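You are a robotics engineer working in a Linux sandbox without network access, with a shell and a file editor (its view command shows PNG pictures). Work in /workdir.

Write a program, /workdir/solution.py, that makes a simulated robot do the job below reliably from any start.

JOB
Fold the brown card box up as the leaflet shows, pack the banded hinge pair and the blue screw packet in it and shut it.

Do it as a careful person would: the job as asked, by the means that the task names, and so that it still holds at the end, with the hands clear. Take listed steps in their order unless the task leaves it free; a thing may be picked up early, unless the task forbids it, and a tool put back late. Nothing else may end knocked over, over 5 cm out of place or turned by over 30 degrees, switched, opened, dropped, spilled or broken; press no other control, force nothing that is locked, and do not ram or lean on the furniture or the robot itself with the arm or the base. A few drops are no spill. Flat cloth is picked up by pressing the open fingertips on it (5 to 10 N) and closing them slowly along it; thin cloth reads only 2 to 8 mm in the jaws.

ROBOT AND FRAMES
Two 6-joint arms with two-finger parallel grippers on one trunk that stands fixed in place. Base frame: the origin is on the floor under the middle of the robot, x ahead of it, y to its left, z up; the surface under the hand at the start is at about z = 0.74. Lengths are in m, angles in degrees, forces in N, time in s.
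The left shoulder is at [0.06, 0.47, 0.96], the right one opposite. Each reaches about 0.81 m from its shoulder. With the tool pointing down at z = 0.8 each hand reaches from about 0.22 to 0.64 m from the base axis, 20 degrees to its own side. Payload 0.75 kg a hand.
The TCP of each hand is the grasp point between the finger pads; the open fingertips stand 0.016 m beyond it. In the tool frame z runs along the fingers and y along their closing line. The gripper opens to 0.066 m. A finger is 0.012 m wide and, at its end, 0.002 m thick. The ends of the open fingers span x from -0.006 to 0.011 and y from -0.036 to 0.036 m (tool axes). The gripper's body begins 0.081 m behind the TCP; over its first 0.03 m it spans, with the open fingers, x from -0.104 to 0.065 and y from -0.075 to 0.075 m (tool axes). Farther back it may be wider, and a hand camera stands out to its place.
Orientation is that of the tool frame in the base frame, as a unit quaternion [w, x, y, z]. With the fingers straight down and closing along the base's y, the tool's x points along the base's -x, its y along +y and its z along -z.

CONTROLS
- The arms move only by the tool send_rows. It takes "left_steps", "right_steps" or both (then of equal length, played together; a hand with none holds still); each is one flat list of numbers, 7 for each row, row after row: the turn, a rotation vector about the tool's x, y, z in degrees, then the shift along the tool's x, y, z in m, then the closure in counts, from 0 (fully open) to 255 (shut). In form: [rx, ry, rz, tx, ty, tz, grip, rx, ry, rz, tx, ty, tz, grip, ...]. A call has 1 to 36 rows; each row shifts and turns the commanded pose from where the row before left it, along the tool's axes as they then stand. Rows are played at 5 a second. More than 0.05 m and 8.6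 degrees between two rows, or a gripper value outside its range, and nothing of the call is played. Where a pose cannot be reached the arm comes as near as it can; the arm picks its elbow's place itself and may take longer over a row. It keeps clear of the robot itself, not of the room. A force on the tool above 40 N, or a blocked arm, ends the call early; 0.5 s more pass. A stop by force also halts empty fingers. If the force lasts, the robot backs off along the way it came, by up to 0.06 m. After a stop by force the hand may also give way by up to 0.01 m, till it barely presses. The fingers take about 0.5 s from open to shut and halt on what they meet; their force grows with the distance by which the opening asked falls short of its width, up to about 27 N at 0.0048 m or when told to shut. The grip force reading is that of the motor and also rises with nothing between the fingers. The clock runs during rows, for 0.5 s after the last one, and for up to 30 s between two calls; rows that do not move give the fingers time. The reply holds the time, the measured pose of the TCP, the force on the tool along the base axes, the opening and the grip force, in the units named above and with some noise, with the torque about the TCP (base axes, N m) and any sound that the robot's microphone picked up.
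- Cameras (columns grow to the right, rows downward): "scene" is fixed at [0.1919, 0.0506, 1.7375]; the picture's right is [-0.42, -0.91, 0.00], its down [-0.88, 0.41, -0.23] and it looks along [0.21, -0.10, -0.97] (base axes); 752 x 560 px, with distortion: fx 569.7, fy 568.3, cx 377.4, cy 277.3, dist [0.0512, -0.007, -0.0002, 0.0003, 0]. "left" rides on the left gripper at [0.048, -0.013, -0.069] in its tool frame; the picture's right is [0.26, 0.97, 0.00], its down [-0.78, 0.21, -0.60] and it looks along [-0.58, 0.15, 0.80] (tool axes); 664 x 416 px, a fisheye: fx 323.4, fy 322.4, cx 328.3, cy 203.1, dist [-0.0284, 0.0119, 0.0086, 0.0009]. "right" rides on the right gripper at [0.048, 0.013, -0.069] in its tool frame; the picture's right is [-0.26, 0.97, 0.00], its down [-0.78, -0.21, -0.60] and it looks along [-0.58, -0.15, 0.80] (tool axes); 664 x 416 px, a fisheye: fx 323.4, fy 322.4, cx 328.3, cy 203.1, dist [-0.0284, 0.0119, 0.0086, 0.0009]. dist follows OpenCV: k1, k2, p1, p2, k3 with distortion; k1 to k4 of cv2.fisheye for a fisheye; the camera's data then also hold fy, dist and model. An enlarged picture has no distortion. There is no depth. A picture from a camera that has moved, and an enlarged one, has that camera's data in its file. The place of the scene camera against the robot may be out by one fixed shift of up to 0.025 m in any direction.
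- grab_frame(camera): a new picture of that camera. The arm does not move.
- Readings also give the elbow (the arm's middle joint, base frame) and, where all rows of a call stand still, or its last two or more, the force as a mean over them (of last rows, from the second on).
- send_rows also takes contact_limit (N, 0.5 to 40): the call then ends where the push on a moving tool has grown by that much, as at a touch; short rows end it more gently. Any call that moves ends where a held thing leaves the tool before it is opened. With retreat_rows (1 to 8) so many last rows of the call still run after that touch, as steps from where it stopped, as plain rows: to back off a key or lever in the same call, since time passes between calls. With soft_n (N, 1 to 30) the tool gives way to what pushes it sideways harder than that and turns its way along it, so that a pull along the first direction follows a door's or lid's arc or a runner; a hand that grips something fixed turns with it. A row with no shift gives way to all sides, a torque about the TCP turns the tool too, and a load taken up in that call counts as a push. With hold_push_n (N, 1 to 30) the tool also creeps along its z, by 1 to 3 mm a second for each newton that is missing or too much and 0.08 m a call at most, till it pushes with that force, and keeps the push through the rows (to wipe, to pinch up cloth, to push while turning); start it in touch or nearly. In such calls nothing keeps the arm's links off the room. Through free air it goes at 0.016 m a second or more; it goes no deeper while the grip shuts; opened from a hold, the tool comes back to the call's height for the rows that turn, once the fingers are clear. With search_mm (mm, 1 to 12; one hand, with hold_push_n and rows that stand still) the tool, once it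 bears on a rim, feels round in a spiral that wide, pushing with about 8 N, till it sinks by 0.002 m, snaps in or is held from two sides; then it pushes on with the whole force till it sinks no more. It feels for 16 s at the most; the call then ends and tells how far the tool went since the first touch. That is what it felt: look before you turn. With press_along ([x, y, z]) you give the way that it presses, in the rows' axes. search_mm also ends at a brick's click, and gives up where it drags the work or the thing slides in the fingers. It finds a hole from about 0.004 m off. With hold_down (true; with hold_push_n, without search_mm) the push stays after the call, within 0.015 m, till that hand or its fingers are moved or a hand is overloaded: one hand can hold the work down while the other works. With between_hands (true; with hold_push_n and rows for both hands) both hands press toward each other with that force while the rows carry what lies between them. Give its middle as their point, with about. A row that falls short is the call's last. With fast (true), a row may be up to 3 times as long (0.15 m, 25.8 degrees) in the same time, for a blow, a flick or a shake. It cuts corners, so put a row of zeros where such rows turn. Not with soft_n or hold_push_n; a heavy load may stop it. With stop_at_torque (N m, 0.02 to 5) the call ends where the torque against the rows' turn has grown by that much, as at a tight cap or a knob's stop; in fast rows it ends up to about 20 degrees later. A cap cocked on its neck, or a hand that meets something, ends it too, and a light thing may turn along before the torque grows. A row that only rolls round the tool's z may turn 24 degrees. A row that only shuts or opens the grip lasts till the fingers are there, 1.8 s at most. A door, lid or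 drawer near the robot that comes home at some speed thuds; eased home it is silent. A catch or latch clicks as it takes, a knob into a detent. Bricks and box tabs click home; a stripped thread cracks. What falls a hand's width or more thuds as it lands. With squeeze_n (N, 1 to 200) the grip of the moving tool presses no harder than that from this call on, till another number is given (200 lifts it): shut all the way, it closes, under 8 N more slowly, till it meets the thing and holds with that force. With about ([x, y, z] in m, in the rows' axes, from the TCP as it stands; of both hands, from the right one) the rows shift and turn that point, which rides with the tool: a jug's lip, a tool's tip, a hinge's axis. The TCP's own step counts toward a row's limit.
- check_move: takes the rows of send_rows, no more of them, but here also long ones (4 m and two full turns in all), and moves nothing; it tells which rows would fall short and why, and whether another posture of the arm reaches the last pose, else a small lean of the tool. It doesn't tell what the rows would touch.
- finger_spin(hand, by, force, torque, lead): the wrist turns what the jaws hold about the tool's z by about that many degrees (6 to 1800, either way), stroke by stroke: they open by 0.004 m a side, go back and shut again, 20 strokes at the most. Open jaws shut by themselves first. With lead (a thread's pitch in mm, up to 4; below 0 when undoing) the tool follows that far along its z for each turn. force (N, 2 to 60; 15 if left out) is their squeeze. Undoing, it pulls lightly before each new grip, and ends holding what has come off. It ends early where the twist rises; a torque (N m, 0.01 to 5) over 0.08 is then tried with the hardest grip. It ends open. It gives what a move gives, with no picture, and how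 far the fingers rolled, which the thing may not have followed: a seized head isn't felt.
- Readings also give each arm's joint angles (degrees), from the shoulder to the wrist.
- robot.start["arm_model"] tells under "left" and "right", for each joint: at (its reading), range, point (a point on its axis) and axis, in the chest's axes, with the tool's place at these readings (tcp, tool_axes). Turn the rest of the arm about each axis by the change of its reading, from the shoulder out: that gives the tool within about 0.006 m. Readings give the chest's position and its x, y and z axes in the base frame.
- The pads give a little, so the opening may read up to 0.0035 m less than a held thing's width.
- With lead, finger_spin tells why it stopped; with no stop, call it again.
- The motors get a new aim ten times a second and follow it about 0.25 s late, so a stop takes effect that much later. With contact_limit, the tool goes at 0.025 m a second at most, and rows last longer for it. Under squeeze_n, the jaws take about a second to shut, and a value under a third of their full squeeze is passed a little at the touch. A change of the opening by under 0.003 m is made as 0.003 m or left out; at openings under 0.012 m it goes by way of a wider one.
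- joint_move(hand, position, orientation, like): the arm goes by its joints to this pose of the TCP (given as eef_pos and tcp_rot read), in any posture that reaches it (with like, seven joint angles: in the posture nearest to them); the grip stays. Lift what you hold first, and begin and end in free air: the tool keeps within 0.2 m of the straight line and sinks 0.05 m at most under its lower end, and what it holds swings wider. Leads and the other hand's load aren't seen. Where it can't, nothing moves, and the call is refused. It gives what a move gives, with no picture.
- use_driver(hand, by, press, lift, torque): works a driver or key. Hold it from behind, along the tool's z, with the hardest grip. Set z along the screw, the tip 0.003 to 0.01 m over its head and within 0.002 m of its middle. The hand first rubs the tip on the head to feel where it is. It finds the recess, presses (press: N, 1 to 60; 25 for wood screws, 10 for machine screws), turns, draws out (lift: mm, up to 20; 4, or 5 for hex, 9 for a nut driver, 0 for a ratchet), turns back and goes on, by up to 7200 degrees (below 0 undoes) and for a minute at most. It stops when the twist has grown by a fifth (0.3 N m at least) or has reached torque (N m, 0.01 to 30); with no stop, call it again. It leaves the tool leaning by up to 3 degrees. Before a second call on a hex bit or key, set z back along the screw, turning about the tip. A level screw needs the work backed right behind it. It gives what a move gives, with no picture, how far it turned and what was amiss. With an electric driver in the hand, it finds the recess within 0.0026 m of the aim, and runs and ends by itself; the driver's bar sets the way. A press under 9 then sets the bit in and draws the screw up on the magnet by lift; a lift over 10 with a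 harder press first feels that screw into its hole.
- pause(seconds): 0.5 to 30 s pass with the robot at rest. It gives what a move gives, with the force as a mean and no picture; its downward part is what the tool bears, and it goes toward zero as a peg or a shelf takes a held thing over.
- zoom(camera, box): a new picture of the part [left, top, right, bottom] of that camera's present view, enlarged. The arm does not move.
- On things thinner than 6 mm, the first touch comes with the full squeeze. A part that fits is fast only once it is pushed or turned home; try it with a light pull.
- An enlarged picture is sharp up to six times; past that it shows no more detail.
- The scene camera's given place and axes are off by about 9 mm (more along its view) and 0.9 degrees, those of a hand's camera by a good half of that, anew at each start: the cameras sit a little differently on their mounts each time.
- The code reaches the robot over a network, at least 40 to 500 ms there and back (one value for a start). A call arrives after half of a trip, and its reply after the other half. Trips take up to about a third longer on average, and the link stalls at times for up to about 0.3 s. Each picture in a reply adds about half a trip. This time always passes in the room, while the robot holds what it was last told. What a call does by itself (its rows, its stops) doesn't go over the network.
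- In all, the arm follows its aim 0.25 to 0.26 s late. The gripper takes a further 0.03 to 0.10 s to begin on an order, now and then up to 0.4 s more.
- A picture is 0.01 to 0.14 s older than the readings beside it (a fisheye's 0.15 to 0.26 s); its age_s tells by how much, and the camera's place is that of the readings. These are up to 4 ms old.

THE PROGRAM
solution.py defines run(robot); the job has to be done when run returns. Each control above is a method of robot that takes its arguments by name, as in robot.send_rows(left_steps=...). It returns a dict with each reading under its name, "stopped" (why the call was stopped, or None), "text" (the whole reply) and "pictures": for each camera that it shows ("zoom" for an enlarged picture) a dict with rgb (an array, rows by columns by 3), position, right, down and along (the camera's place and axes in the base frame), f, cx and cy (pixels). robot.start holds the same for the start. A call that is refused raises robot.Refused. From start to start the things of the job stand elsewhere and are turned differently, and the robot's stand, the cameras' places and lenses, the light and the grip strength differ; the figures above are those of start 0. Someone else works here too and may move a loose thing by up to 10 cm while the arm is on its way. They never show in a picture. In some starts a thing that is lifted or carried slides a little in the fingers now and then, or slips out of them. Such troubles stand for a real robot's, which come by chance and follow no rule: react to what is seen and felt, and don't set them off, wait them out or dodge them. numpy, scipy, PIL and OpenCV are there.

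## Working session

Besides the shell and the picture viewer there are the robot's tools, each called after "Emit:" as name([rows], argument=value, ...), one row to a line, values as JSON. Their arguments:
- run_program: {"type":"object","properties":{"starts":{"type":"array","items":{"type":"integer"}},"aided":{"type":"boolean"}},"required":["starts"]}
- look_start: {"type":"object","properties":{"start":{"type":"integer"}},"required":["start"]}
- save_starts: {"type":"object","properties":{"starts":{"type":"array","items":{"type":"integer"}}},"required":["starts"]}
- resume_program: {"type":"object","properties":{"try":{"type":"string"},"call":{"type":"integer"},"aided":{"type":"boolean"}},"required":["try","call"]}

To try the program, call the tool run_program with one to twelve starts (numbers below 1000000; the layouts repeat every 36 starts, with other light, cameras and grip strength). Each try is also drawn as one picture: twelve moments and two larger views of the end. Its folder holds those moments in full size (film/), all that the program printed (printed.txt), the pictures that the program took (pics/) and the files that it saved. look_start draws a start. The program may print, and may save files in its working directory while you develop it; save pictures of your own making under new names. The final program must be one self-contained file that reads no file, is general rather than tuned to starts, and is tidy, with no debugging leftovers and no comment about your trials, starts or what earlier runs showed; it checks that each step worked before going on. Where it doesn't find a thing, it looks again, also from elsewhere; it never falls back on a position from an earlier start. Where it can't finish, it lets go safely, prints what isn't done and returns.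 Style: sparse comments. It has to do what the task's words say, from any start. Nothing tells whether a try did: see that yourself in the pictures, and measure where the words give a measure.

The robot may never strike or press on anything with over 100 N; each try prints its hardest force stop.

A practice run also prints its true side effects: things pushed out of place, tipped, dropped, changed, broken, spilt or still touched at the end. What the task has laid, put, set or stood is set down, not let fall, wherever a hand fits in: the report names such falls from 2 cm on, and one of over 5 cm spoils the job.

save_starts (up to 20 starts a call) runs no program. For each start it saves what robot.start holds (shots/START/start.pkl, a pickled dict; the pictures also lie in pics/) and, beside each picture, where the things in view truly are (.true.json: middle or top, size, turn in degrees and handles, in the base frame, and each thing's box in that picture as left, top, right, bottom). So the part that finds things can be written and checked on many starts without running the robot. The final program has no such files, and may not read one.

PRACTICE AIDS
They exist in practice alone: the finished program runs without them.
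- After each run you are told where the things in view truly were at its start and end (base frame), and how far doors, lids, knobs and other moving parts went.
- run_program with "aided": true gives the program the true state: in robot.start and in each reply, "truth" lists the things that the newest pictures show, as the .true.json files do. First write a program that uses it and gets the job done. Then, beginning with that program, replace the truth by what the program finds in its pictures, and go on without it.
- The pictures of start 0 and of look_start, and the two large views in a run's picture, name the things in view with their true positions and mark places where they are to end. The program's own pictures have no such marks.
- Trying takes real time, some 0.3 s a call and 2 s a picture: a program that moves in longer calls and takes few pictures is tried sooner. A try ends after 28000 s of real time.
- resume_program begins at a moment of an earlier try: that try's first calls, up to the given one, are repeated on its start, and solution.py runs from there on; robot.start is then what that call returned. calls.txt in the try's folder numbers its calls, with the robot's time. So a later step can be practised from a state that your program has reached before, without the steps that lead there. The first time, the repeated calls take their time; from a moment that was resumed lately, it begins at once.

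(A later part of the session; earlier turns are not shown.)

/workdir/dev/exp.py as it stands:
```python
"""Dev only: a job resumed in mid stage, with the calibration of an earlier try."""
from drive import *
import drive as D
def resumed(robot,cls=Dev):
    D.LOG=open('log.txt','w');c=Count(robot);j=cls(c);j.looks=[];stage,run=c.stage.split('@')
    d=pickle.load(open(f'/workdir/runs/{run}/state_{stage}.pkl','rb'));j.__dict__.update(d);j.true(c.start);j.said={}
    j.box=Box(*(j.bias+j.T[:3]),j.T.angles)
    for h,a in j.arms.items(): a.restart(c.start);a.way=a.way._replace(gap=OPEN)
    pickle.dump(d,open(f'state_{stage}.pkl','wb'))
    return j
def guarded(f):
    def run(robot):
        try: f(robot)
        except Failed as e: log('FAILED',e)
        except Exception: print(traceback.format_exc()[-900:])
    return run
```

```bash
cd /workdir; ls; wc -l src/*.py dev/*.py; cat solution.py; cat dev/resume.txt
```

```text
dev
pics
runs
shots
solution.py
src
start0
   315 src/a_kin.py
    85 src/b_box.py
   154 src/c_eye.py
   177 src/d_look.py
   312 src/e_fold.py
   217 src/f_items.py
   155 src/g_job.py
    24 dev/aid.py
    29 dev/aid2.py
   144 dev/base.py
    33 dev/boxm.py
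     5 dev/build.py
    56 dev/chk.py
    71 dev/drive.py
     4 dev/ed.py
    16 dev/exp.py
    12 dev/hand.py
    27 dev/lay.py
    77 dev/m1.py
   163 dev/m2.py
    24 dev/off.py
   266 dev/p0_kin.py
    11 dev/plot.py
  1427 dev/prog.py
    23 dev/s_full.py
    10 dev/show.py
    17 dev/t1.py
    32 dev/t10.py
    20 dev/t11.py
    14 dev/t12.py
     9 dev/t13.py
    13 dev/t14.py
    23 dev/t2.py
    23 dev/t3.py
    28 dev/t4.py
    25 dev/t5.py
    11 dev/t6.py
    11 dev/t7.py
    14 dev/t8.py
     9 dev/t9.py
    48 dev/tape.py
     5 dev/txt.py
  4139 total
import sys;sys.path.insert(0,'/workdir/dev')
from exp import *
@guarded
def run(robot):
    j=resumed(robot);j.heard=''
    j.attempt(j.hold_floor,j.roll_front,j.bring_near,j.lock_front,lambda:j.leave('left'))
    j.look('front wall')
fold_front@040_start0 333
```

```bash
cd /workdir; cat src/a_kin.py src/b_box.py
```

```text
"""Folds the card box, packs the hinge pair and the screw packet, and shuts it. Lengths are in mm, angles in degrees."""
import re
from collections import namedtuple
from itertools import product

import cv2
import numpy as np
from scipy import ndimage, optimize
from scipy.spatial.transform import Rotation

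X, Y, Z = np.eye(3)
TABLE = 740.0
HANDS = ('left', 'right')


class Failed(Exception):
    """A step of the job cannot be done."""


class Upset(Failed):
    """A move was stopped or did not find what it expected; it may be tried again."""


def sin(a):
    return np.sin(np.radians(a))


def cos(a):
    return np.cos(np.radians(a))


def atan(y, x):
    return np.degrees(np.arctan2(y, x))


def wrap(a, period=360):
    return (a + period / 2) % period - period / 2


def vec(*v):
    return np.array(v, float)


def norm(v):
    return float(np.linalg.norm(v))


def turn(v):
    return cv2.Rodrigues(np.radians(np.asarray(v, float)))[0]


def turn_vector(R):
    return np.degrees(Rotation.from_matrix(R).as_rotvec())


def rx(a):
    return turn(X * a)


def ry(a):
    return turn(Y * a)


def rz(a):
    return turn(Z * a)


# ---------------------------------------------------------------- arms

UPPER_ARM, ELBOW_SKEW, FOREARM, HAND_LENGTH = 305.9, 11.23, 300.0, 199.7
FLANGE = ry(90)
TIP = vec(2.5, 0, 16)
OPEN = 66.0
STIFFNESS = 1000 * vec(4.5, 7, 3.8, 1.3, 2.5, 0.25)
LOWEST, HIGHEST = vec(-170, -100, 5, -170, -100, -170), vec(170, 68, 174, 170, 122, 170)

# The hand as balls in the tool frame: x, y, z, radius.
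HAND_BALLS = vec((2, 0, 0, 16), (2, 0, -30, 28), (2, 0, -62, 38), (2, 52, -89, 30), (2, -52, -89, 30), (0, 0, -105, 38),
                 (0, 0, -150, 36), (-78, 0, -112, 33), (-45, 0, -120, 25), (54, 0, -76, 27))

Way = namedtuple('Way', 'tip R gap force', defaults=(None, np.zeros(3)))


def shifted(way, by):
    return way._replace(tip=way.tip + by)


def relaxed(way):
    return way._replace(force=np.zeros(3))


def tool(azimuth, tilt, roll=0):
    """Fingers leaning from straight down toward the azimuth; at roll 0 the closing line is level."""
    return rz(azimuth) @ ry(180 - tilt) @ rz(roll)


class Arm:
    """Kinematics of one arm, and the command that brings its soft joints to a wanted pose."""

    def __init__(self, name, reading):
        self.name = name
        self.side = -1 if name == 'left' else 1
        self.shoulder = vec(60, -470 * self.side, 960)
        self.offset, self.mount_error = np.zeros(6), np.zeros(6)
        self.way = Way(None, None, OPEN)
        self.restart(reading)
        (p, R), (eye, axes) = self.forward(self.q), picture_pose(reading['pictures'][name])
        self.mount = R.T @ (eye - p), R.T @ axes

    def chain(self, q):
        s = self.side
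        A = rz(s * q[0])
        elbow = self.shoulder + A @ ry(q[1] + ELBOW_SKEW)[:, 2] * UPPER_ARM
        B = A @ ry(q[1] + q[2] - 90)
        wrist = elbow + B[:, 0] * FOREARM
        C = B @ rx(s * q[3])
        D = C @ ry(q[4])
        R = D @ rx(s * q[5]) @ FLANGE
        axes = np.array([s * Z, A[:, 1], A[:, 1], s * B[:, 0], C[:, 1], s * D[:, 0]])
        return wrist + R[:, 2] * HAND_LENGTH, R, axes, np.array([self.shoulder] * 2 + [elbow] + [wrist] * 3)

    def forward(self, q):
        return self.chain(q)[:2]

    def inverse(self, p, R, like):
        s = self.side
        w = p - R[:, 2] * HAND_LENGTH - self.shoulder
        d = norm(w)
        if d >= UPPER_ARM + FOREARM:
            return None
        azimuth = atan(w[1], w[0])
        a = np.degrees(np.arccos((UPPER_ARM ** 2 + d * d - FOREARM ** 2) / (2 * UPPER_ARM * d)))
        b = np.degrees(np.arccos((UPPER_ARM ** 2 + FOREARM ** 2 - d * d) / (2 * UPPER_ARM * FOREARM)))
        q2, q3 = atan(np.hypot(w[0], w[1]), w[2]) - a - ELBOW_SKEW, 180 - b + ELBOW_SKEW
        M = (rz(azimuth) @ ry(q2 + q3 - 90)).T @ R @ FLANGE.T
        q4, q5, q6 = atan(M[1, 0], -M[2, 0]), np.degrees(np.arccos(np.clip(M[0, 0], -1, 1))), atan(M[0, 1], M[0, 2])
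        both = [vec(s * azimuth, q2, q3, s * q4, q5, s * q6),
                vec(s * azimuth, q2, q3, s * wrap(q4 + 180), -q5, s * wrap(q6 + 180))]
        return both[0] if like is None else min(both, key=lambda q: np.abs(q - like).sum())

    def joints(self, reading):
        w, x, y, z = reading[self.name + '_tcp_rot']
        rough = np.delete(np.array(reading[self.name + '_joint angles'], float), 2)
        q = self.inverse(1000 * np.array(reading[self.name + '_eef_pos']), Rotation.from_quat([x, y, z, w]).as_matrix(), rough)
        return rough if q is None else q

    def tip_at(self, q):
        p, R = self.forward(q + self.offset)
        return p + R @ TIP, R

    def seat(self, error=None):
        """The camera in the tool frame."""
        error = self.mount_error if error is None else error
        return self.mount[0] + error[:3], self.mount[1] @ turn(error[3:6])

    def camera(self, q, errors=None):
        p, R = self.forward(q + (self.offset if errors is None else errors[:6]))
        eye, axes = self.seat(None if errors is None else errors[6:12])
        return p + R @ eye, R @ axes

    def gaze(self, target, R, distance):
        """The way from which the hand's camera sees the target between its open fingertips."""
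        eye = self.seat()[0] - TIP
        return Way(target - R @ eye * (1 - distance / norm(eye)), R, OPEN)

    def balls(self, q):
        p, R, _, points = self.chain(q + self.offset)
        links = np.vstack([np.linspace(points[3], points[2], 7), np.linspace(points[2], points[0], 6)[1:]])
        return np.vstack([np.c_[p + HAND_BALLS[:, :3] @ R.T, HAND_BALLS[:, 3]], np.c_[links, np.full(len(links), 48)]])

    def within(self, q, margin=4):
        return q is not None and bool(np.all((q > LOWEST + margin) & (q < HIGHEST - margin)))

    def joints_for(self, tip, R, like=None):
        q = self.inverse(tip - R @ TIP, R, like)
        return None if q is None else q - self.offset

    def reaches(self, tip, R):
        q = self.joints_for(tip, R)
        return self.within(q) and norm(self.chain(q)[3][3] - self.shoulder) < 590

    def leaning(self, tips, least=0, most=48):
        """The most upright tool that reaches these points and the air above them, or None."""
        out = np.mean(tips, 0) - self.shoulder
        tools = (tool(atan(out[1], out[0]), tilt) for tilt in range(least, most + 1, 3))
        return next((R for R in tools if all(self.reaches(tip + up * Z, R) for tip in tips for up in (0, 90))), None)

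    def sag(self, q):
        """The joints' give under gravity, and the half width of their friction band."""
        p, _, _, points = self.chain(q)
        out = rz(self.side * q[0])[:, 0] / 1000
        a, b, c = np.diff(np.array([points[0], points[2], points[3], p]) @ out)
        load = a + 0.893 * b + 0.281 * c
        return -vec(0, 3.07 * load, 1.116 * (b + 0.253 * c), 0, 1.07 * c, 0), vec(0.13, 0.33 + 1.81 * load, 0.43, 0.135, 0.176, 0.14)

    def restart(self, reading):
        self.q = self.joints(reading)
        self.drag, self.travel = vec(0, 0.225, 0.338, 0, 0.353, 0), np.zeros(6)
        give, band = self.sag(self.q)
        self.command = self.forward(self.q + give + band * self.drag)
        self.way = Way(*self.tip_at(self.q), self.way.gap)

    def settle(self, reading):
        """In free air: correct the kept command by what the reading shows."""
        q = self.joints(reading)
        aim = self.inverse(*self.command, q)
        if aim is not None:
            give, band = self.sag(q)
            self.drag = np.where(np.abs(self.travel) > 1, self.drag, np.clip((aim - q - give) / band, -1, 1))
            self.command = self.forward(q + give + band * self.drag)
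        self.q = q
        self.way = Way(*self.tip_at(q), self.way.gap)

    def solve(self, way, like=None):
        q = self.joints_for(way.tip, way.R, like)
        if q is None:
            raise Upset(f'the {self.name} hand cannot reach its work')
        return q

    def row(self, way):
        q = self.solve(way, self.q)
        p, R, axes, points = self.chain(q)
        push = np.cross(axes, p + R @ TIP - points) @ way.force / STIFFNESS
        step = q - self.q
        self.drag = np.clip(self.drag + (step + np.clip(0.2 * push, -0.15, 0.15)) / 0.08, -1, 1)
        self.travel = step + np.where(step * self.travel < 0, 0, self.travel)
        self.q, self.way = q, way
        give, band = self.sag(q)
        (p0, R0), (p1, R1) = self.command, self.forward(q + give + band * self.drag + push)
        r, t = turn_vector(R0.T @ R1), R0.T @ (p1 - p0)
        over = max(norm(r) / 8.4, norm(t) / 49, 1)
        self.command = p0 + R0 @ t / over, R0 @ turn(r / over)
        return [*(r / over), *(t / over / 1000), np.clip(255 * (1 - way.gap / OPEN), 0, 255)]

    def line(self, ways, speed=25, spin=6, rows=1):
        """Ways cut into rows; a gap of 0 shuts the fingers at once."""
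        path, a, q = [], self.way, self.q
        for b in ways:
            b = b._replace(gap=a.gap) if b.gap is None else b
            r = turn_vector(a.R.T @ b.R)
            ramp = a.gap > 0 and b.gap > 0
            before, q = q, self.solve(b, q)
            n = max(rows, int(np.ceil(max(norm(b.tip - a.tip) / speed, norm(r) / spin, np.abs(q - before).max() / 9))))
            for t in np.arange(1, n + 1) / n:
                path.append(Way(a.tip + (b.tip - a.tip) * t, a.R @ turn(r * t),
                                a.gap + (b.gap - a.gap) * t if ramp else b.gap, a.force + (b.force - a.force) * t))
            a = b
        return path

    def swing(self, way):
        """A move by the joints."""
        q = self.solve(way)
        n = 2 + int(max(norm(way.tip - self.way.tip) / 30, np.abs(q - self.q).max() / 5, norm(turn_vector(way.R @ self.way.R.T)) / 5))
        gap = self.way.gap if way.gap is None else way.gap
        return [Way(*self.tip_at(self.q + (q - self.q) * t), gap) for t in np.arange(1, n + 1) / n]


class Rig:
    """Both arms, played together."""

    def __init__(self, robot):
        self.robot, self.reading = robot, robot.start
        self.arms = {h: Arm(h, robot.start) for h in HANDS}
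        self.heard = ''

    def play(self, paths, carrying=False, **options):
        """Plays the rows. Card that springs out of a pinch is no reason to stop."""
        n = max(len(p) for p in paths.values()) + 1
        for h, p in paths.items():
            for way in p:
                self.arms[h].solve(way)
            p = p + p[-1:] * (n - len(p))
            paths[h] = [b._replace(gap=a.gap) for a, b in zip([self.arms[h].way] + p, p)]
        i = 0
        while i < n:
            steps = {h + '_steps': [float(x) for way in p[i:i + 36] for x in self.arms[h].row(way)] for h, p in paths.items()}
            self.note(self.robot.send_rows(**steps, **options))
            why = self.reading['stopped']
            if not why and 'out of reach' not in self.reading['text']:
                i += 36
                continue
            pressing = {h: [arm.way] * n for h, arm in self.arms.items() if arm.way.force.any()}
            for arm in self.arms.values():
                arm.restart(self.reading)
            if carrying or 'left the tool' not in (why or ''):
                raise Upset(why or 'a hand fell short')
            paths = {**pressing, **paths}
            i = min(i + int(re.search(r'row (\d+)', why)[1]), n - 1)

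    def note(self, reading):
        self.reading = reading
        self.heard += reading['text'] + '\n'

    def move(self, hand, *ways, speed=25, spin=6, rows=1, **options):
        self.play({hand: self.arms[hand].line(ways, speed, spin, rows)}, **options)

    def swing(self, **goals):
        self.play({h: self.arms[h].swing(way) for h, way in goals.items()})
        for h in goals:
            self.settle(h)

    def settle(self, hand):
        self.arms[hand].settle(self.reading)

    def wait(self, seconds):
        self.note(self.robot.pause(seconds=seconds))

    def gap(self, hand):
        return 1000 * self.reading[hand + '_grip_width']

    def tip(self, hand):
        return self.arms[hand].tip_at(self.arms[hand].joints(self.reading))

    def miss(self, hand):
        return self.tip(hand)[0] - self.arms[hand].way.tip
# ---------------------------------------------------------------- the blank

CARD = 3.0
MIDDLE = vec(0, 58, 0)
# Box frame: origin under the middle of the floor, +y toward the lid. Each panel: parent, a point on its crease, outward direction, outline.
Panel = namedtuple('Panel', 'parent crease out outline')


def mirrored(outline):
    return [(-x, y) for x, y in outline[::-1]]


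def symmetric(*half):
    return list(half) + mirrored(half)


PANELS = {
    'floor': Panel(None, (0, 0), (0, 1), symmetric((86.5, -71.6), (86.5, 71.6))),
    'front wall': Panel('floor', (0, -71.6), (0, -1), symmetric((87.8, -121.7), (87.8, -76.8), (86.5, -71.6))),
    'wall top': Panel('front wall', (0, -121.7), (0, -1), symmetric((83.7, -128.3), (83.9, -121.7))),
    'inner wall': Panel('wall top', (0, -128.3), (0, -1), symmetric((80.7, -175), (83.7, -128.3))),
    'back wall': Panel('floor', (0, 71.6), (0, 1), symmetric((86.6, 71.6), (86.6, 121.6))),
    'lid': Panel('back wall', (0, 121.6), (0, 1), symmetric((82.5, 121.6), (82.5, 254.5))),
    'flap': Panel('lid', (0, 254.5), (0, 1), symmetric((77.3, 254.5), (65.8, 295.7)))}
for side, sign, flip in (('far', 1, list), ('near', -1, mirrored)):
    PANELS.update({
        f'{side} side': Panel('floor', (86.5 * sign, 10), (sign, 0), flip([(86.5, -68.2), (136.5, -68.2), (136.5, 68.2), (86.5, 68.2)])),
        f'{side} front ear': Panel(f'{side} side', (86.5 * sign, -68.2), (0, -1),
                                   flip([(89.5, -68.2), (89.5, -127.2), (124.6, -127.2), (134.6, -107.2), (134.6, -68.2)])),
        f'{side} back ear': Panel(f'{side} side', (86.5 * sign, 68.2), (0, 1),
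                                  flip([(89.5, 68.2), (134.6, 68.2), (134.6, 105.2), (124.6, 125.2), (89.5, 125.2)])),
        f'{side} wing': Panel('lid', (82.3 * sign, 202), (sign, 0), flip([(82.5, 127.6), (90.6, 129), (98.9, 134.8), (107.3, 144.3),
                                                                       (115.9, 157.4), (124.3, 173.5), (124.3, 231.1), (82.5, 247.3)])),
        f'{side} tab': Panel('inner wall', (0, -175), (0, -1), flip([(30, -175), (31.9, -178), (63.1, -178), (65, -175)]))})


def both_faces(outline, step=None):
    ring = np.array(outline, float)
    if step:
        ring = np.vstack([np.linspace(a, b, int(norm(b - a) / step) + 1, endpoint=False) for a, b in zip(ring, np.roll(ring, -1, 0))])
    return np.vstack([np.c_[ring, np.full(len(ring), z)] for z in (0, CARD)])


CORNERS = {name: both_faces(panel.outline) for name, panel in PANELS.items()}
EDGES = {name: both_faces(panel.outline, 5) for name, panel in PANELS.items()}


class Box(namedtuple('Box', 'x y yaw angles')):
    """Where the box stands, and how far each crease is folded."""

    @property
    def origin(self):
        return vec(self.x, self.y, TABLE)

    def point(self, p):
        return self.origin + np.asarray(p, float) @ rz(self.yaw).T

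    def local(self, p):
        return (np.asarray(p, float) - self.origin) @ rz(self.yaw)

    def way(self, tip, R, gap=None, force=(0, 0, 0)):
        return Way(self.point(tip), rz(self.yaw) @ R, gap, rz(self.yaw) @ np.asarray(force, float))

    def toward(self, goal, t):
        """That part of the way to the goal, turning about the middle of the blank."""
        yaw = self.yaw + t * wrap(goal.yaw - self.yaw)
        x, y, _ = (1 - t) * self.point(MIDDLE) + t * goal.point(MIDDLE) - rz(yaw) @ MIDDLE
        return self._replace(x=x, y=y, yaw=wrap(yaw))

    def angle(self, name):
        return self.angles.get(name, 0.0)

    def folded(self, angles):
        return self._replace(angles={**self.angles, **angles})

    def place(self, points):
        """Points given per panel on the flat blank, as they now stand in the base frame."""
        frames = {None: (self.origin, rz(self.yaw))}
        for name, (parent, crease, out, _) in PANELS.items():
            t, R = frames[parent]
            if self.angle(name):
                pivot, Q = vec(*crease, CARD / 2), turn(vec(out[1], -out[0], 0) * self.angle(name))
                t, R = t + R @ (pivot - Q @ pivot), R @ Q
            frames[name] = t, R
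        return {name: frames[name][0] + p @ frames[name][1].T for name, p in points.items()}
```

```bash
cd /workdir; cat src/e_fold.py src/g_job.py
```

```text
# ---------------------------------------------------------------- folding

# Panels that one hand lifts off the table: their width, and how far behind the crease the inner finger stands to press them over.
WIDTH = {'side': 50, 'wing': 42, 'flap': 41.2, 'wall': 46.7}
FRONT = ('front wall', 'wall top', 'inner wall')
# As the inner wall is rolled over: the angles of the wall's top and of the inner wall, and how far out on that the finger lies.
ROLL = (6, 24, 34), (14, 42, 33), (18, 60, 30), (20, 80, 25), (22, 98, 20), (30, 106, 16)
# Where two hands press on the blank to turn it: near corners, so that each load bears right under its finger.
PAIRS = ((60, 130), (-56, -118)), ((-60, 130), (56, -118)), ((120, 56), (-120, -56)), ((-120, 56), (120, -56))


class Folder(Looker):
    """The single moves of folding. Ways are given in the box's frame."""

    def at(self, *way, **more):
        return self.box.way(*way, **more)

    def come(self, hand, way, over, short=7):
        idle = self.arms[other(hand)].way.tip[2] > TABLE + 200
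        self.swing(**{hand: shifted(way, over)}, **{other(hand): PARKED[other(hand)]} if idle else {})
        self.move(hand, shifted(way, over * short / norm(over)), speed=13)
        self.settle(hand)

    def leave(self, hand, by=Z * 90):
        way = relaxed(self.arms[hand].way)
        self.move(hand, way, shifted(way, by), speed=15, rows=2)

    def back_out(self):
        """Lets go, and draws each hand that is at work back along its fingers."""
        for hand, arm in self.arms.items():
            way = relaxed(arm.way)._replace(gap=min(self.gap(hand) + 12, OPEN))
            if way.tip[2] < TABLE + 200:
                for goal in (way, shifted(way, -45 * way.R[:, 2]), shifted(way, -45 * way.R[:, 2] + 50 * Z)):
                    try:
                        self.move(hand, goal, speed=10, rows=4)
                    except Upset:
                        pass

    def hold(self, hand, spot, R, gap=OPEN, force=20):
        way = self.at((*spot, CARD + 6 * abs(R[2, 0])), R, gap)
        self.come(hand, way, Z * 90)
        self.move(hand, way, way._replace(force=-force * Z), speed=3, rows=3)

    def tow(self, goal, *hands):
        """Slides the box under the hands that press or grip it."""
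        box, twist = self.box, wrap(goal.yaw - self.box.yaw)
        n = 2 + int(norm(goal.point(MIDDLE) - box.point(MIDDLE)) / 8 + abs(twist) / 4)
        ways = {h: self.arms[h].way for h in hands}
        self.play({h: [way._replace(tip=box.toward(goal, t).point(box.local(way.tip)), R=rz(t * twist * (len(hands) == 1)) @ way.R)
                       for t in np.arange(1, n + 1) / n] for h, way in ways.items()})
        self.box = goal
        self.play({h: self.arms[h].line([shifted(self.arms[h].way, -np.clip(self.miss(h), -20, 20) * (1.2, 1.2, 0))], rows=4) for h in hands})

    def slide(self, x, y):
        self.hold('left', (0, 10), tool(-90 - self.box.yaw, 0), force=10)
        self.tow(self.box._replace(x=x, y=y), 'left')
        self.leave('left')

    def swivel(self, goal):
        """Each hand presses on one end of the blank, and together they turn it."""
        box, across = self.box, rz(-self.box.toward(goal, 0.5).yaw)[:2, 1]
        spots = max((p for pair in PAIRS for p in (pair, pair[::-1])), key=lambda p: np.subtract(*p) @ across / norm(np.subtract(*p)))
        R = self.arms['right'].leaning([b.point((*spots[1], CARD)) for b in (box, goal)], 6)
        if R is None:
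            return self.slide(min(box.x, goal.x), min(box.y, goal.y))
        self.hold('left', spots[0], tool(-90 - box.yaw, 15), 0, 10)
        self.hold('right', spots[1], rz(-box.yaw) @ R, 0, 10)
        self.tow(goal, *HANDS)
        self.leave('right')
        self.leave('left')

    def square_tray(self):
        way = self.at((-20, -68, 28), tool(0, 0), 36)
        self.come('right', way, Z * 70, 0)
        self.move('right', way._replace(gap=0), rows=6, squeeze_n=20)
        self.tow(self.box._replace(yaw=0), 'right')
        self.release()

    def release(self):
        way = relaxed(self.arms['right'].way)
        self.move('right', *[way._replace(gap=gap) for gap in (13, 18, 24, 34)], rows=2)
        self.leave('right', Z * 70)

    def straddle(self, name):
        """Ways of a hand astride a crease: the inner fingertip stands on the card behind it, and the hand leans about that tip."""
        crease, out = vec(*PANELS[name].crease, 0), vec(*PANELS[name].out, 0)
        upright = tool(-90 if out[0] else 0, 0)

        def way(lean, gap, back, z=CARD, push=18):
            Q = turn(np.cross(out, Z) * lean)
            return self.at(crease - out * back + Z * z + Q @ out * gap / 2, Q @ upright, gap, -push * Z)
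        return way, WIDTH[name.split()[-1]]

    def lift_edge(self, name):
        """With both fingertips down, one on the table, the jaws close on the flat panel's edge and roll it up."""
        (astride, width), back = self.straddle(name), 4
        wide, out = width + back + 6, rz(self.box.yaw) @ vec(*PANELS[name].out, 0)

        def level(lean, gap=wide, push=24, pull=0):
            way = astride(lean, gap, back, max(CARD, -gap * sin(lean)) + 0.8, push)
            return way._replace(force=way.force - pull * out)

        lean = -4
        self.come('left', level(lean, push=0), Z * 75)
        self.move('left', level(lean, push=0), level(lean), speed=3, rows=3)
        for step in range(12):
            on_outer = np.cross(Z, out) @ self.reading['left_moment'] > 0.1
            if on_outer and step:
                break
            lean += -2 if on_outer else 0.6
            self.move('left', level(lean))
        self.move('left', level(lean, wide - 6, pull=4)._replace(gap=wide - 15), rows=5, squeeze_n=9)
        gap = self.gap('left')
        self.move('left', level(8, gap + 1, pull=5)._replace(gap=gap - 9), level(42, gap - 1, pull=5)._replace(gap=width - 10), spin=4)
        self.let_go(astride, 42, back)

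    def let_go(self, astride, lean, back):
        gap = self.gap('left')
        self.move('left', astride(lean, gap, back, push=9), rows=2)
        self.move('left', astride(lean - 5, OPEN, back, push=9), rows=int((OPEN - gap) / 4) + 1)
        self.move('left', astride(lean - 5, OPEN, back, push=0), astride(lean - 8, OPEN, back - 2, 9, 0),
                  astride(0, OPEN, back - 2, 11, 0), rows=2)
        self.leave('left')

    def close_in(self, name, back):
        """Sets the outer pad against the raised panel's edge and the inner finger down behind the crease."""
        (astride, width), angle = self.straddle(name), self.box.angle(name)
        span = width * cos(angle)
        gap = min(span + 1.5 * sin(angle) + back, OPEN)
        first = astride(0, OPEN, OPEN - span - 9, 9, 0)
        self.come('left', first, Z * 80)
        self.move('left', first, astride(0, gap, back + 4, 7, 0), speed=4, rows=2)
        self.move('left', astride(0, gap, back + 4, push=0), astride(0, gap, back + 4), rows=2)
        return lambda lean, gap, behind, *rest, **more: astride(lean, gap, behind + 4, *rest, **more)

    def stroke(self, name):
        """Takes a slightly raised panel by its edge and rolls it farther."""
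        width, angle = self.straddle(name)[1], self.box.angle(name)
        back = min(OPEN - width * cos(angle) - 3, 26)
        astride, ways = self.close_in(name, back), []
        for lean in np.linspace(0, 42, 7):
            rise = np.clip((width * sin(angle) - 1.5 * cos(angle) - 1.5 + back * sin(lean) + 1.5 * cos(lean)) / width, 0, 1)
            gap = width * np.sqrt(1 - rise ** 2) + 1.5 * rise + back * cos(lean) - 1.5 * sin(lean)
            if rise >= 0.93 and ways:
                break
            ways.append(astride(lean, gap - 1, back)._replace(gap=gap - 5))
        if rise > 0.85:
            lean = np.clip(lean, 32, 40)
            ways += [astride(lean, back * cos(lean) + gap, back) for gap in (14, 8, 2)]
        self.move('left', ways[0], *ways, spin=4, speed=3, rows=2, squeeze_n=9)
        self.let_go(astride, lean, back)

    def press_over(self, name, back, top, seconds):
        """Folds a half raised panel far past upright and holds it there, so that it springs back to upright."""
        radius, angle = 0.56 * self.straddle(name)[1], min(self.box.angle(name), 100)
        astride = self.close_in(name, back)

        def arc(a, push=18):
            u, z = radius * cos(a) + 1.5 * sin(a) + back, radius * sin(a) - 1.5 * cos(a) - 1.5
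            return astride(atan(z, u), min(np.hypot(u, z), OPEN), back, push=push)

        self.move('left', *map(arc, np.linspace(angle + 8, top, 10)), spin=4, rows=2, squeeze_n=20)
        self.wait(seconds)
        self.move('left', *[arc(a, 11) for a in np.linspace(top, 65, 12)], astride(10, OPEN, back, push=0),
                  astride(10, OPEN, back - 4, 8, 0), astride(0, OPEN, back - 14, 12, 0), astride(0, OPEN, back - 14, 100, 0), speed=14)

    def fold_ear(self, name):
        """The nearly shut fingers fork the ear and swing it in."""
        (x, y), end = PANELS[name].crease, PANELS[name].out[1]

        def fork(angle, gap):
            out = vec(-np.sign(x) * sin(angle), end * cos(angle), 0)
            azimuth = atan(out[1], out[0])
            return self.at(vec(x, y, 30) + 42 * out, tool(azimuth, 20) if x < 0 else tool(azimuth + 180, 0), gap)

        start = np.clip(self.box.angle(name), 0, 90)
        self.come('left', fork(start - 5, 36), Z * 60, 0)
        self.move('left', fork(start - 3, 5), rows=4)
        self.move('left', *[fork(a, 5) for a in np.linspace(start + 10, 158, 12)], spin=7)
        self.wait(12)
        self.move('left', *[fork(a, 5) for a in np.linspace(146, 96, 5)], spin=7)
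        self.move('left', fork(92, 20), rows=3)
        self.leave('left', Z * 60)
        self.box = self.box.folded({name: 90})

    def scoop_front(self):
        """One finger slides under the lifted inner wall and raises the whole front."""
        Q = rx(50)

        def under(radius, angle):
            return self.at(vec(0, -71.6 - radius * cos(angle), 1.5 + radius * sin(angle)) + Q @ Y * OPEN / 2, Q @ tool(0, 0), OPEN)

        self.come('right', under(116, 6), vec(0, -2, 56), 0)
        self.move('right', under(108, 1.8), under(78, 2.5), speed=4)
        self.move('right', under(74, 11), under(71, 22), under(69, 35), speed=5)
        self.move('right', under(68, 50), under(67, 65), under(67, 80), under(67, 94), speed=8)
        self.wait(8)
        self.move('right', under(74, 80), under(78, 55), under(85, 40), under(120, 35), under(140, 50), speed=12)

    def rolling(self, wall, top, inner, out, push=0):
        """The upper fingertip lies on the inner wall, and the lower one stays just clear of the front wall."""
        t = wall + top + inner
        y = -71.6 - 50.1 * cos(wall) - 6.6 * cos(wall + top) - out * cos(t) - 2.5 * sin(t)
        z = 1.5 + 50.1 * sin(wall) + 6.6 * sin(wall + top) + out * sin(t) - 2.5 * cos(t)
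        lean = np.clip((270 - t) * 0.75, 12, 46)
        gap = max((y + 73.1 + np.interp(t, (190, 224), (7, 2))) / cos(lean), 30 * (t < 180))
        return self.at(vec(-20, y, z) - rx(lean) @ Y * gap / 2, rx(lean) @ tool(0, 0), gap, (0, 0, push * min(cos(t), 0)))

    def roll_front(self):
        """Stands the front wall up, rolls the inner wall over it and pinches the two together."""
        wall, top, inner = map(self.box.angle, FRONT)
        self.come('right', self.rolling(wall - 10, top, inner, 30), vec(0, -15, 50), 0)
        self.move('right', *[self.rolling(a, top + 1, inner + 2, 32) for a in np.linspace(wall, 85, 6)], speed=7)
        self.box = self.box.folded(dict(zip(FRONT, (55, 35, 70))))
        for stage in ROLL:
            self.move('right', self.rolling(87, *stage, 6), speed=3, spin=3, squeeze_n=200)
        for lean in (30, 24, 18, 12):
            self.rock(lean)
        if self.gap('right') < 4:
            raise Upset('the front wall is not in the pinch')

    def rock(self, lean):
        """Leans the pinch about where its outer finger touches the front wall."""
        (tip, R), half = self.tip('right'), (self.gap('right') + 1.4) / 2
        R = rz(-self.box.yaw) @ R
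        depth = max(51 - (tip[2] - TABLE), 0) * (lean < 0)
        arm = Y * half - Z * depth
        pivot = self.box.local(tip) - rx(atan(R[1, 2], -R[2, 2])) @ arm
        self.move('right', self.at(pivot + rx(lean) @ arm, rx(lean) @ tool(0, 0), 0, -4 * Z), spin=2)

    def lock_front(self):
        """Rocking the pinch inward pushes the tabs into their slots; rocking it outward lifts them off the floor."""
        for lean in (6, 0, -5, -10, -15, -20, -25) + (-12, -3, -9, -15, -21, -27) * 2:
            self.rock(lean)
            if 'click' in self.heard:
                self.box = self.box.folded(dict(zip(FRONT, (90, 82, 98))))
                break
        self.release()

    def bring_near(self):
        """The pinch draws the box to where the hand can lean inward; the other hand goes along."""
        held = self.arms['left'].way
        self.move('left', shifted(relaxed(held), 5 * Z), rows=2)
        self.move('right', self.arms['right'].way._replace(force=-2 * Z), rows=2)
        self.tow(self.box._replace(x=338, y=62), *HANDS)
        self.settle('right')
        self.move('left', shifted(self.arms['left'].way, -5 * Z)._replace(force=-12 * Z), rows=4)

    def lift_lid(self):
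        """Takes the lid by its flap and bends the back wall up."""
        flap = self.box.angle('flap')

        def grip(wall, lid, bend, gap, out=16):
            slope = wall + lid
            tip = vec(35, 71.6 + 50 * cos(wall) + 132.9 * cos(slope) + out * cos(slope + bend),
                      1.5 + 50 * sin(wall) + 132.9 * sin(slope) + out * sin(slope + bend))
            return self.at(tip, rx(slope + bend - 90) @ tool(0, 0), gap)

        first = self.box.angle('back wall'), self.box.angle('lid'), flap
        self.come('left', grip(*first, 36), grip(*first, 36, 95).tip - grip(*first, 36).tip, 0)
        self.move('left', grip(*first, 0), rows=6, squeeze_n=12)
        self.move('left', *[grip(wall, min(wall / 4, 6), flap - wall / 3.5, 0) for wall in np.linspace(first[0], 77, 9)], speed=12, spin=4)
        self.wait(5)
        self.move('left', *[grip(wall, wall / 14, flap - wall / 5, 0) for wall in (65, 55, 42)], speed=12, spin=4)
        self.move('left', grip(40, 2, flap - 8, 24), rows=4)
        self.move('left', grip(38, 2, flap - 8, 24, 70), speed=12)
        self.box = self.box.folded({'back wall': 36, 'lid': 3, 'flap': flap - 8})

    def behind_lid(self, wall, lid, push=0, forward=0):
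        """The upper finger lies on the lid's outside and the lower one behind the back wall."""
        slope = wall + lid
        r = np.interp(slope, (40, 90, 150), (64, 50, 54))
        y, z = 71.6 + 50 * cos(wall) + r * cos(slope) + 2.5 * sin(slope), 1.5 + 50 * sin(wall) + r * sin(slope) - 2.5 * cos(slope)
        lean = np.interp(slope, (40, 90, 125, 155, 180), (72, 52, 48, 36, 24))
        gap = np.clip((73.5 - y) / cos(lean), 6, OPEN)
        return self.at(vec(0, y, z) + rx(-lean) @ Y * gap / 2, rx(-lean) @ tool(0, 0), gap, (0, -push * sin(slope) - forward, push * cos(slope)))

    def lid_over(self):
        """The left hand brings the lid over, while the right one keeps the box from sliding."""
        wall, lid = self.box.angle('back wall'), self.box.angle('lid')
        self.come('right', self.at((0, -84, 40), tool(90, 44), 50), vec(0, -6, 90), 0)
        self.box = self.box._replace(y=max(self.box.y + 5, 92), yaw=0)
        self.move('right', self.at((0, -77, 38), tool(90, 44), 50), speed=3)
        way = self.behind_lid(wall - 3, lid - 8)
        self.swing(left=shifted(way, vec(0, 125, 75)))
        self.move('left', shifted(way, vec(0, 100, 35)), way, speed=12)
        self.move('left', *[self.behind_lid(wall + (90 - wall) * t, lid + 8 * t, 2) for t in np.linspace(0, 1, 6)], speed=7, spin=3)
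        self.move('left', *[self.behind_lid(91, a, 5, 2) for a in (20, 30, 38, 45, 50, 56) if a > min(lid + 8, 50)], speed=4, spin=3, squeeze_n=12)
        self.move('right', shifted(self.arms['right'].way, vec(0, -40, 25)), speed=8)
        self.move('left', self.behind_lid(91, 63, 5, 2), speed=3)

    def tuck(self):
        """The right fingertips bend the flap in behind the front wall, and the left hand shuts the lid on it."""
        def on_flap(slope, bend, push=0, down=27):
            a = bend - slope
            tip = vec(0, 71.6 - 132.9 * cos(slope) - down * cos(a) - 4.5 * sin(a), 51.6 + 132.9 * sin(slope) - down * sin(a) + 4.5 * cos(a))
            return self.at(tip, tool(90, 50), 50, (0, push, 0))

        flap = self.box.angle('flap')
        way = on_flap(30, flap - 15)
        self.move('right', shifted(way, vec(0, -35, 5)), way, speed=8)
        self.settle('right')
        self.move('right', on_flap(30, flap, 1), on_flap(30, flap + 15, 3), on_flap(26, 85, 5), on_flap(25, 97, 6), on_flap(24, 107, 6), speed=3)
        self.play({'right': self.arms['right'].line([on_flap(19, 106, 6, 26), on_flap(15, 104, 6, 25)], rows=5),
                   'left': self.arms['left'].line([self.behind_lid(91, 74, 5, 4)], rows=10)})
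        self.move('left', self.behind_lid(91, 78, 7, 2), speed=3)
        self.move('right', shifted(relaxed(self.arms['right'].way), vec(0, -25, 6)), speed=6)
        self.move('left', self.behind_lid(91, 90, 9), speed=3, spin=2)
        self.wait(20)
        self.leave('left', vec(0, 25, 50))
        self.leave('right', vec(0, -15, 50))
        self.box = self.box.folded({'back wall': 90, 'lid': 90, 'flap': 90})
# ---------------------------------------------------------------- the job

def turning_place(yaw):
    return Box(*(vec(340, 170, 0) - rz(yaw) @ MIDDLE)[:2], yaw, {})


class Job(Packer):
    """The steps in their order, each checked by a look and tried again where it has not worked."""

    outer_x = 405

    def attempt(self, *moves):
        try:
            for move in moves:
                move()
        except Upset:
            self.back_out()

    def place(self, x, y):
        for _ in range(10):
            box = self.box
            if abs(box.yaw) > 45:
                self.attempt(lambda: self.swivel(turning_place(box.yaw - np.clip(box.yaw, -50, 50))))
            elif abs(box.yaw) > 5 and box.angle('front wall') < 15:
                self.attempt(lambda: self.swivel(Box(x, y, 0, box.angles)))
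            elif norm((box.x - x, box.y - y)) > 12:
                self.attempt(lambda: self.slide(x, y))
            elif abs(box.yaw) > 8 and box.angle('front wall') > 80:
                self.attempt(self.square_tray)
            else:
                return
            self.look()
        raise Failed('the box does not slide to its place')

    def raise_panel(self, name, x, y, least, *pressing):
        for step in range(10):
            angle = self.box.angle(name)
            if angle >= least:
                return
            if angle < 7:
                self.place(x + 14 * (step % 3), y)
                self.attempt(lambda: self.lift_edge(name))
            elif angle < 55 or not pressing:
                self.attempt(lambda: self.stroke(name))
            else:
                self.attempt(lambda: self.press_over(name, *pressing))
            self.look(name)
        raise Failed(f'the {name} does not stay up')

    def get_ready(self):
        for _ in range(3):
            self.park(*HANDS)
            self.find_blank()
            if self.calibrate():
                return
        raise Failed('the flat box is not found')

    def needed_room(self):
        """What the blank sweeps on its way to the work, and the work itself."""
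        room = covered(vec(*product(*zip(WORK_LOW, WORK_HIGH))), self.bare)
        for t in np.linspace(0, 1, 13):
            box = self.box.toward(Box(410, 178, 0, {}), t) if abs(self.box.yaw) < 45 else turning_place(self.box.yaw * t)
            room |= cv2.dilate(self.under_box(box), disc(3 + round(8 * t)))
        return room

    def clear_way(self):
        """Sets aside the things to pack where they lie in the way of the folding."""
        self.map_table()
        room = self.needed_room()
        for _ in range(7):
            kinds = [kind for kind, item in self.items.items() if sample(room, cells(item.footprint()), 0).any()]
            if not kinds:
                return
            self.attempt(lambda: self.shift(self.find(kinds[-1]), room))
            self.find(kinds[-1])
        raise Failed('the table is not cleared for folding')

    def raise_sides(self):
        self.raise_panel('far side', 400, 178, 80, 40, 152, 30)
        self.raise_panel('near side', self.outer_x, 178, 80, 40, 152, 30)

    def fold_ears(self):
        self.place(398, 180)
        for side, x in (('far', -62), ('near', 62)):
            ears = [f'{side} {end} ear' for end in ('front', 'back')]
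            for _ in range(3):
                todo = [ear for ear in ears if self.box.angle(ear) < 60]
                if not todo:
                    break
                self.attempt(lambda: self.hold('right', (x, -110), tool(90, 45), 20), *[lambda ear=ear: self.fold_ear(ear) for ear in todo],
                             lambda: self.leave('right'))
                self.look()
            else:
                raise Failed(f'the {side} ears do not stay in')

    def hold_floor(self):
        self.hold('left', (0, 15), tool(-90, 46), 0)

    def fold_front(self):
        for _ in range(4):
            self.raise_panel('inner wall', 398, 178, 11)
            self.place(398, 200)
            self.attempt(self.hold_floor, self.scoop_front, lambda: self.leave('left'))
            self.look('front wall', 'inner wall')
            if self.box.angle('front wall') > 22:
                break
        else:
            raise Failed('the front wall does not come up')
        for _ in range(4):
            self.place(350, 150)
            self.heard = ''
            self.attempt(self.hold_floor, self.roll_front, lambda: self.leave('left'), lambda: self.park('left'),
                         lambda: self.tow(self.box._replace(x=338, y=30, yaw=0), 'right'), self.lock_front)
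            self.look('front wall')
            if self.box.angle('front wall') > 80:
                self.box = self.box.folded(dict(zip(FRONT, (90, 82, 98))))
                return
        raise Failed('the front wall does not lock')

    def crease_lid(self):
        self.raise_panel('flap', 395, 50, 52)
        self.raise_panel('near wing', self.outer_x, 55, 90, 46, 165, 15)
        self.raise_panel('far wing', 385, 55, 90, 46, 165, 15)

    def raise_lid(self):
        self.place(335, 48)
        for _ in range(3):
            self.attempt(lambda: self.hold('right', (-42, 36), tool(35, 19), 0), self.lift_lid, lambda: self.leave('right', Z * 70))
            self.look('back wall')
            if self.box.angle('back wall') > 26:
                return
        raise Failed('the back wall does not stay up')

    def pack(self):
        for kind in (HINGE, PACKET):
            for _ in range(8):
                self.look()
                item, hinge = self.find(kind), self.items[HINGE]
                if self.in_box(item):
                    break
                if self.grasp(item):
                    front = kind is HINGE or self.box.local(hinge.origin)[1] > 10
                    self.attempt(lambda: self.put_in(item, -21 if front else 35))
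                else:
                    self.attempt(lambda: self.shift(item, cv2.dilate(self.under_box(self.box), disc(28))))
            else:
                raise Failed(f'the {kind.name} is not in the box')

    def shut(self):
        for _ in range(3):
            self.attempt(self.lid_over, self.tuck)
            self.look('back wall', 'lid')
            if self.box.angle('lid') + self.box.angle('back wall') > 172:
                return
        raise Failed('the lid does not stay shut')
```

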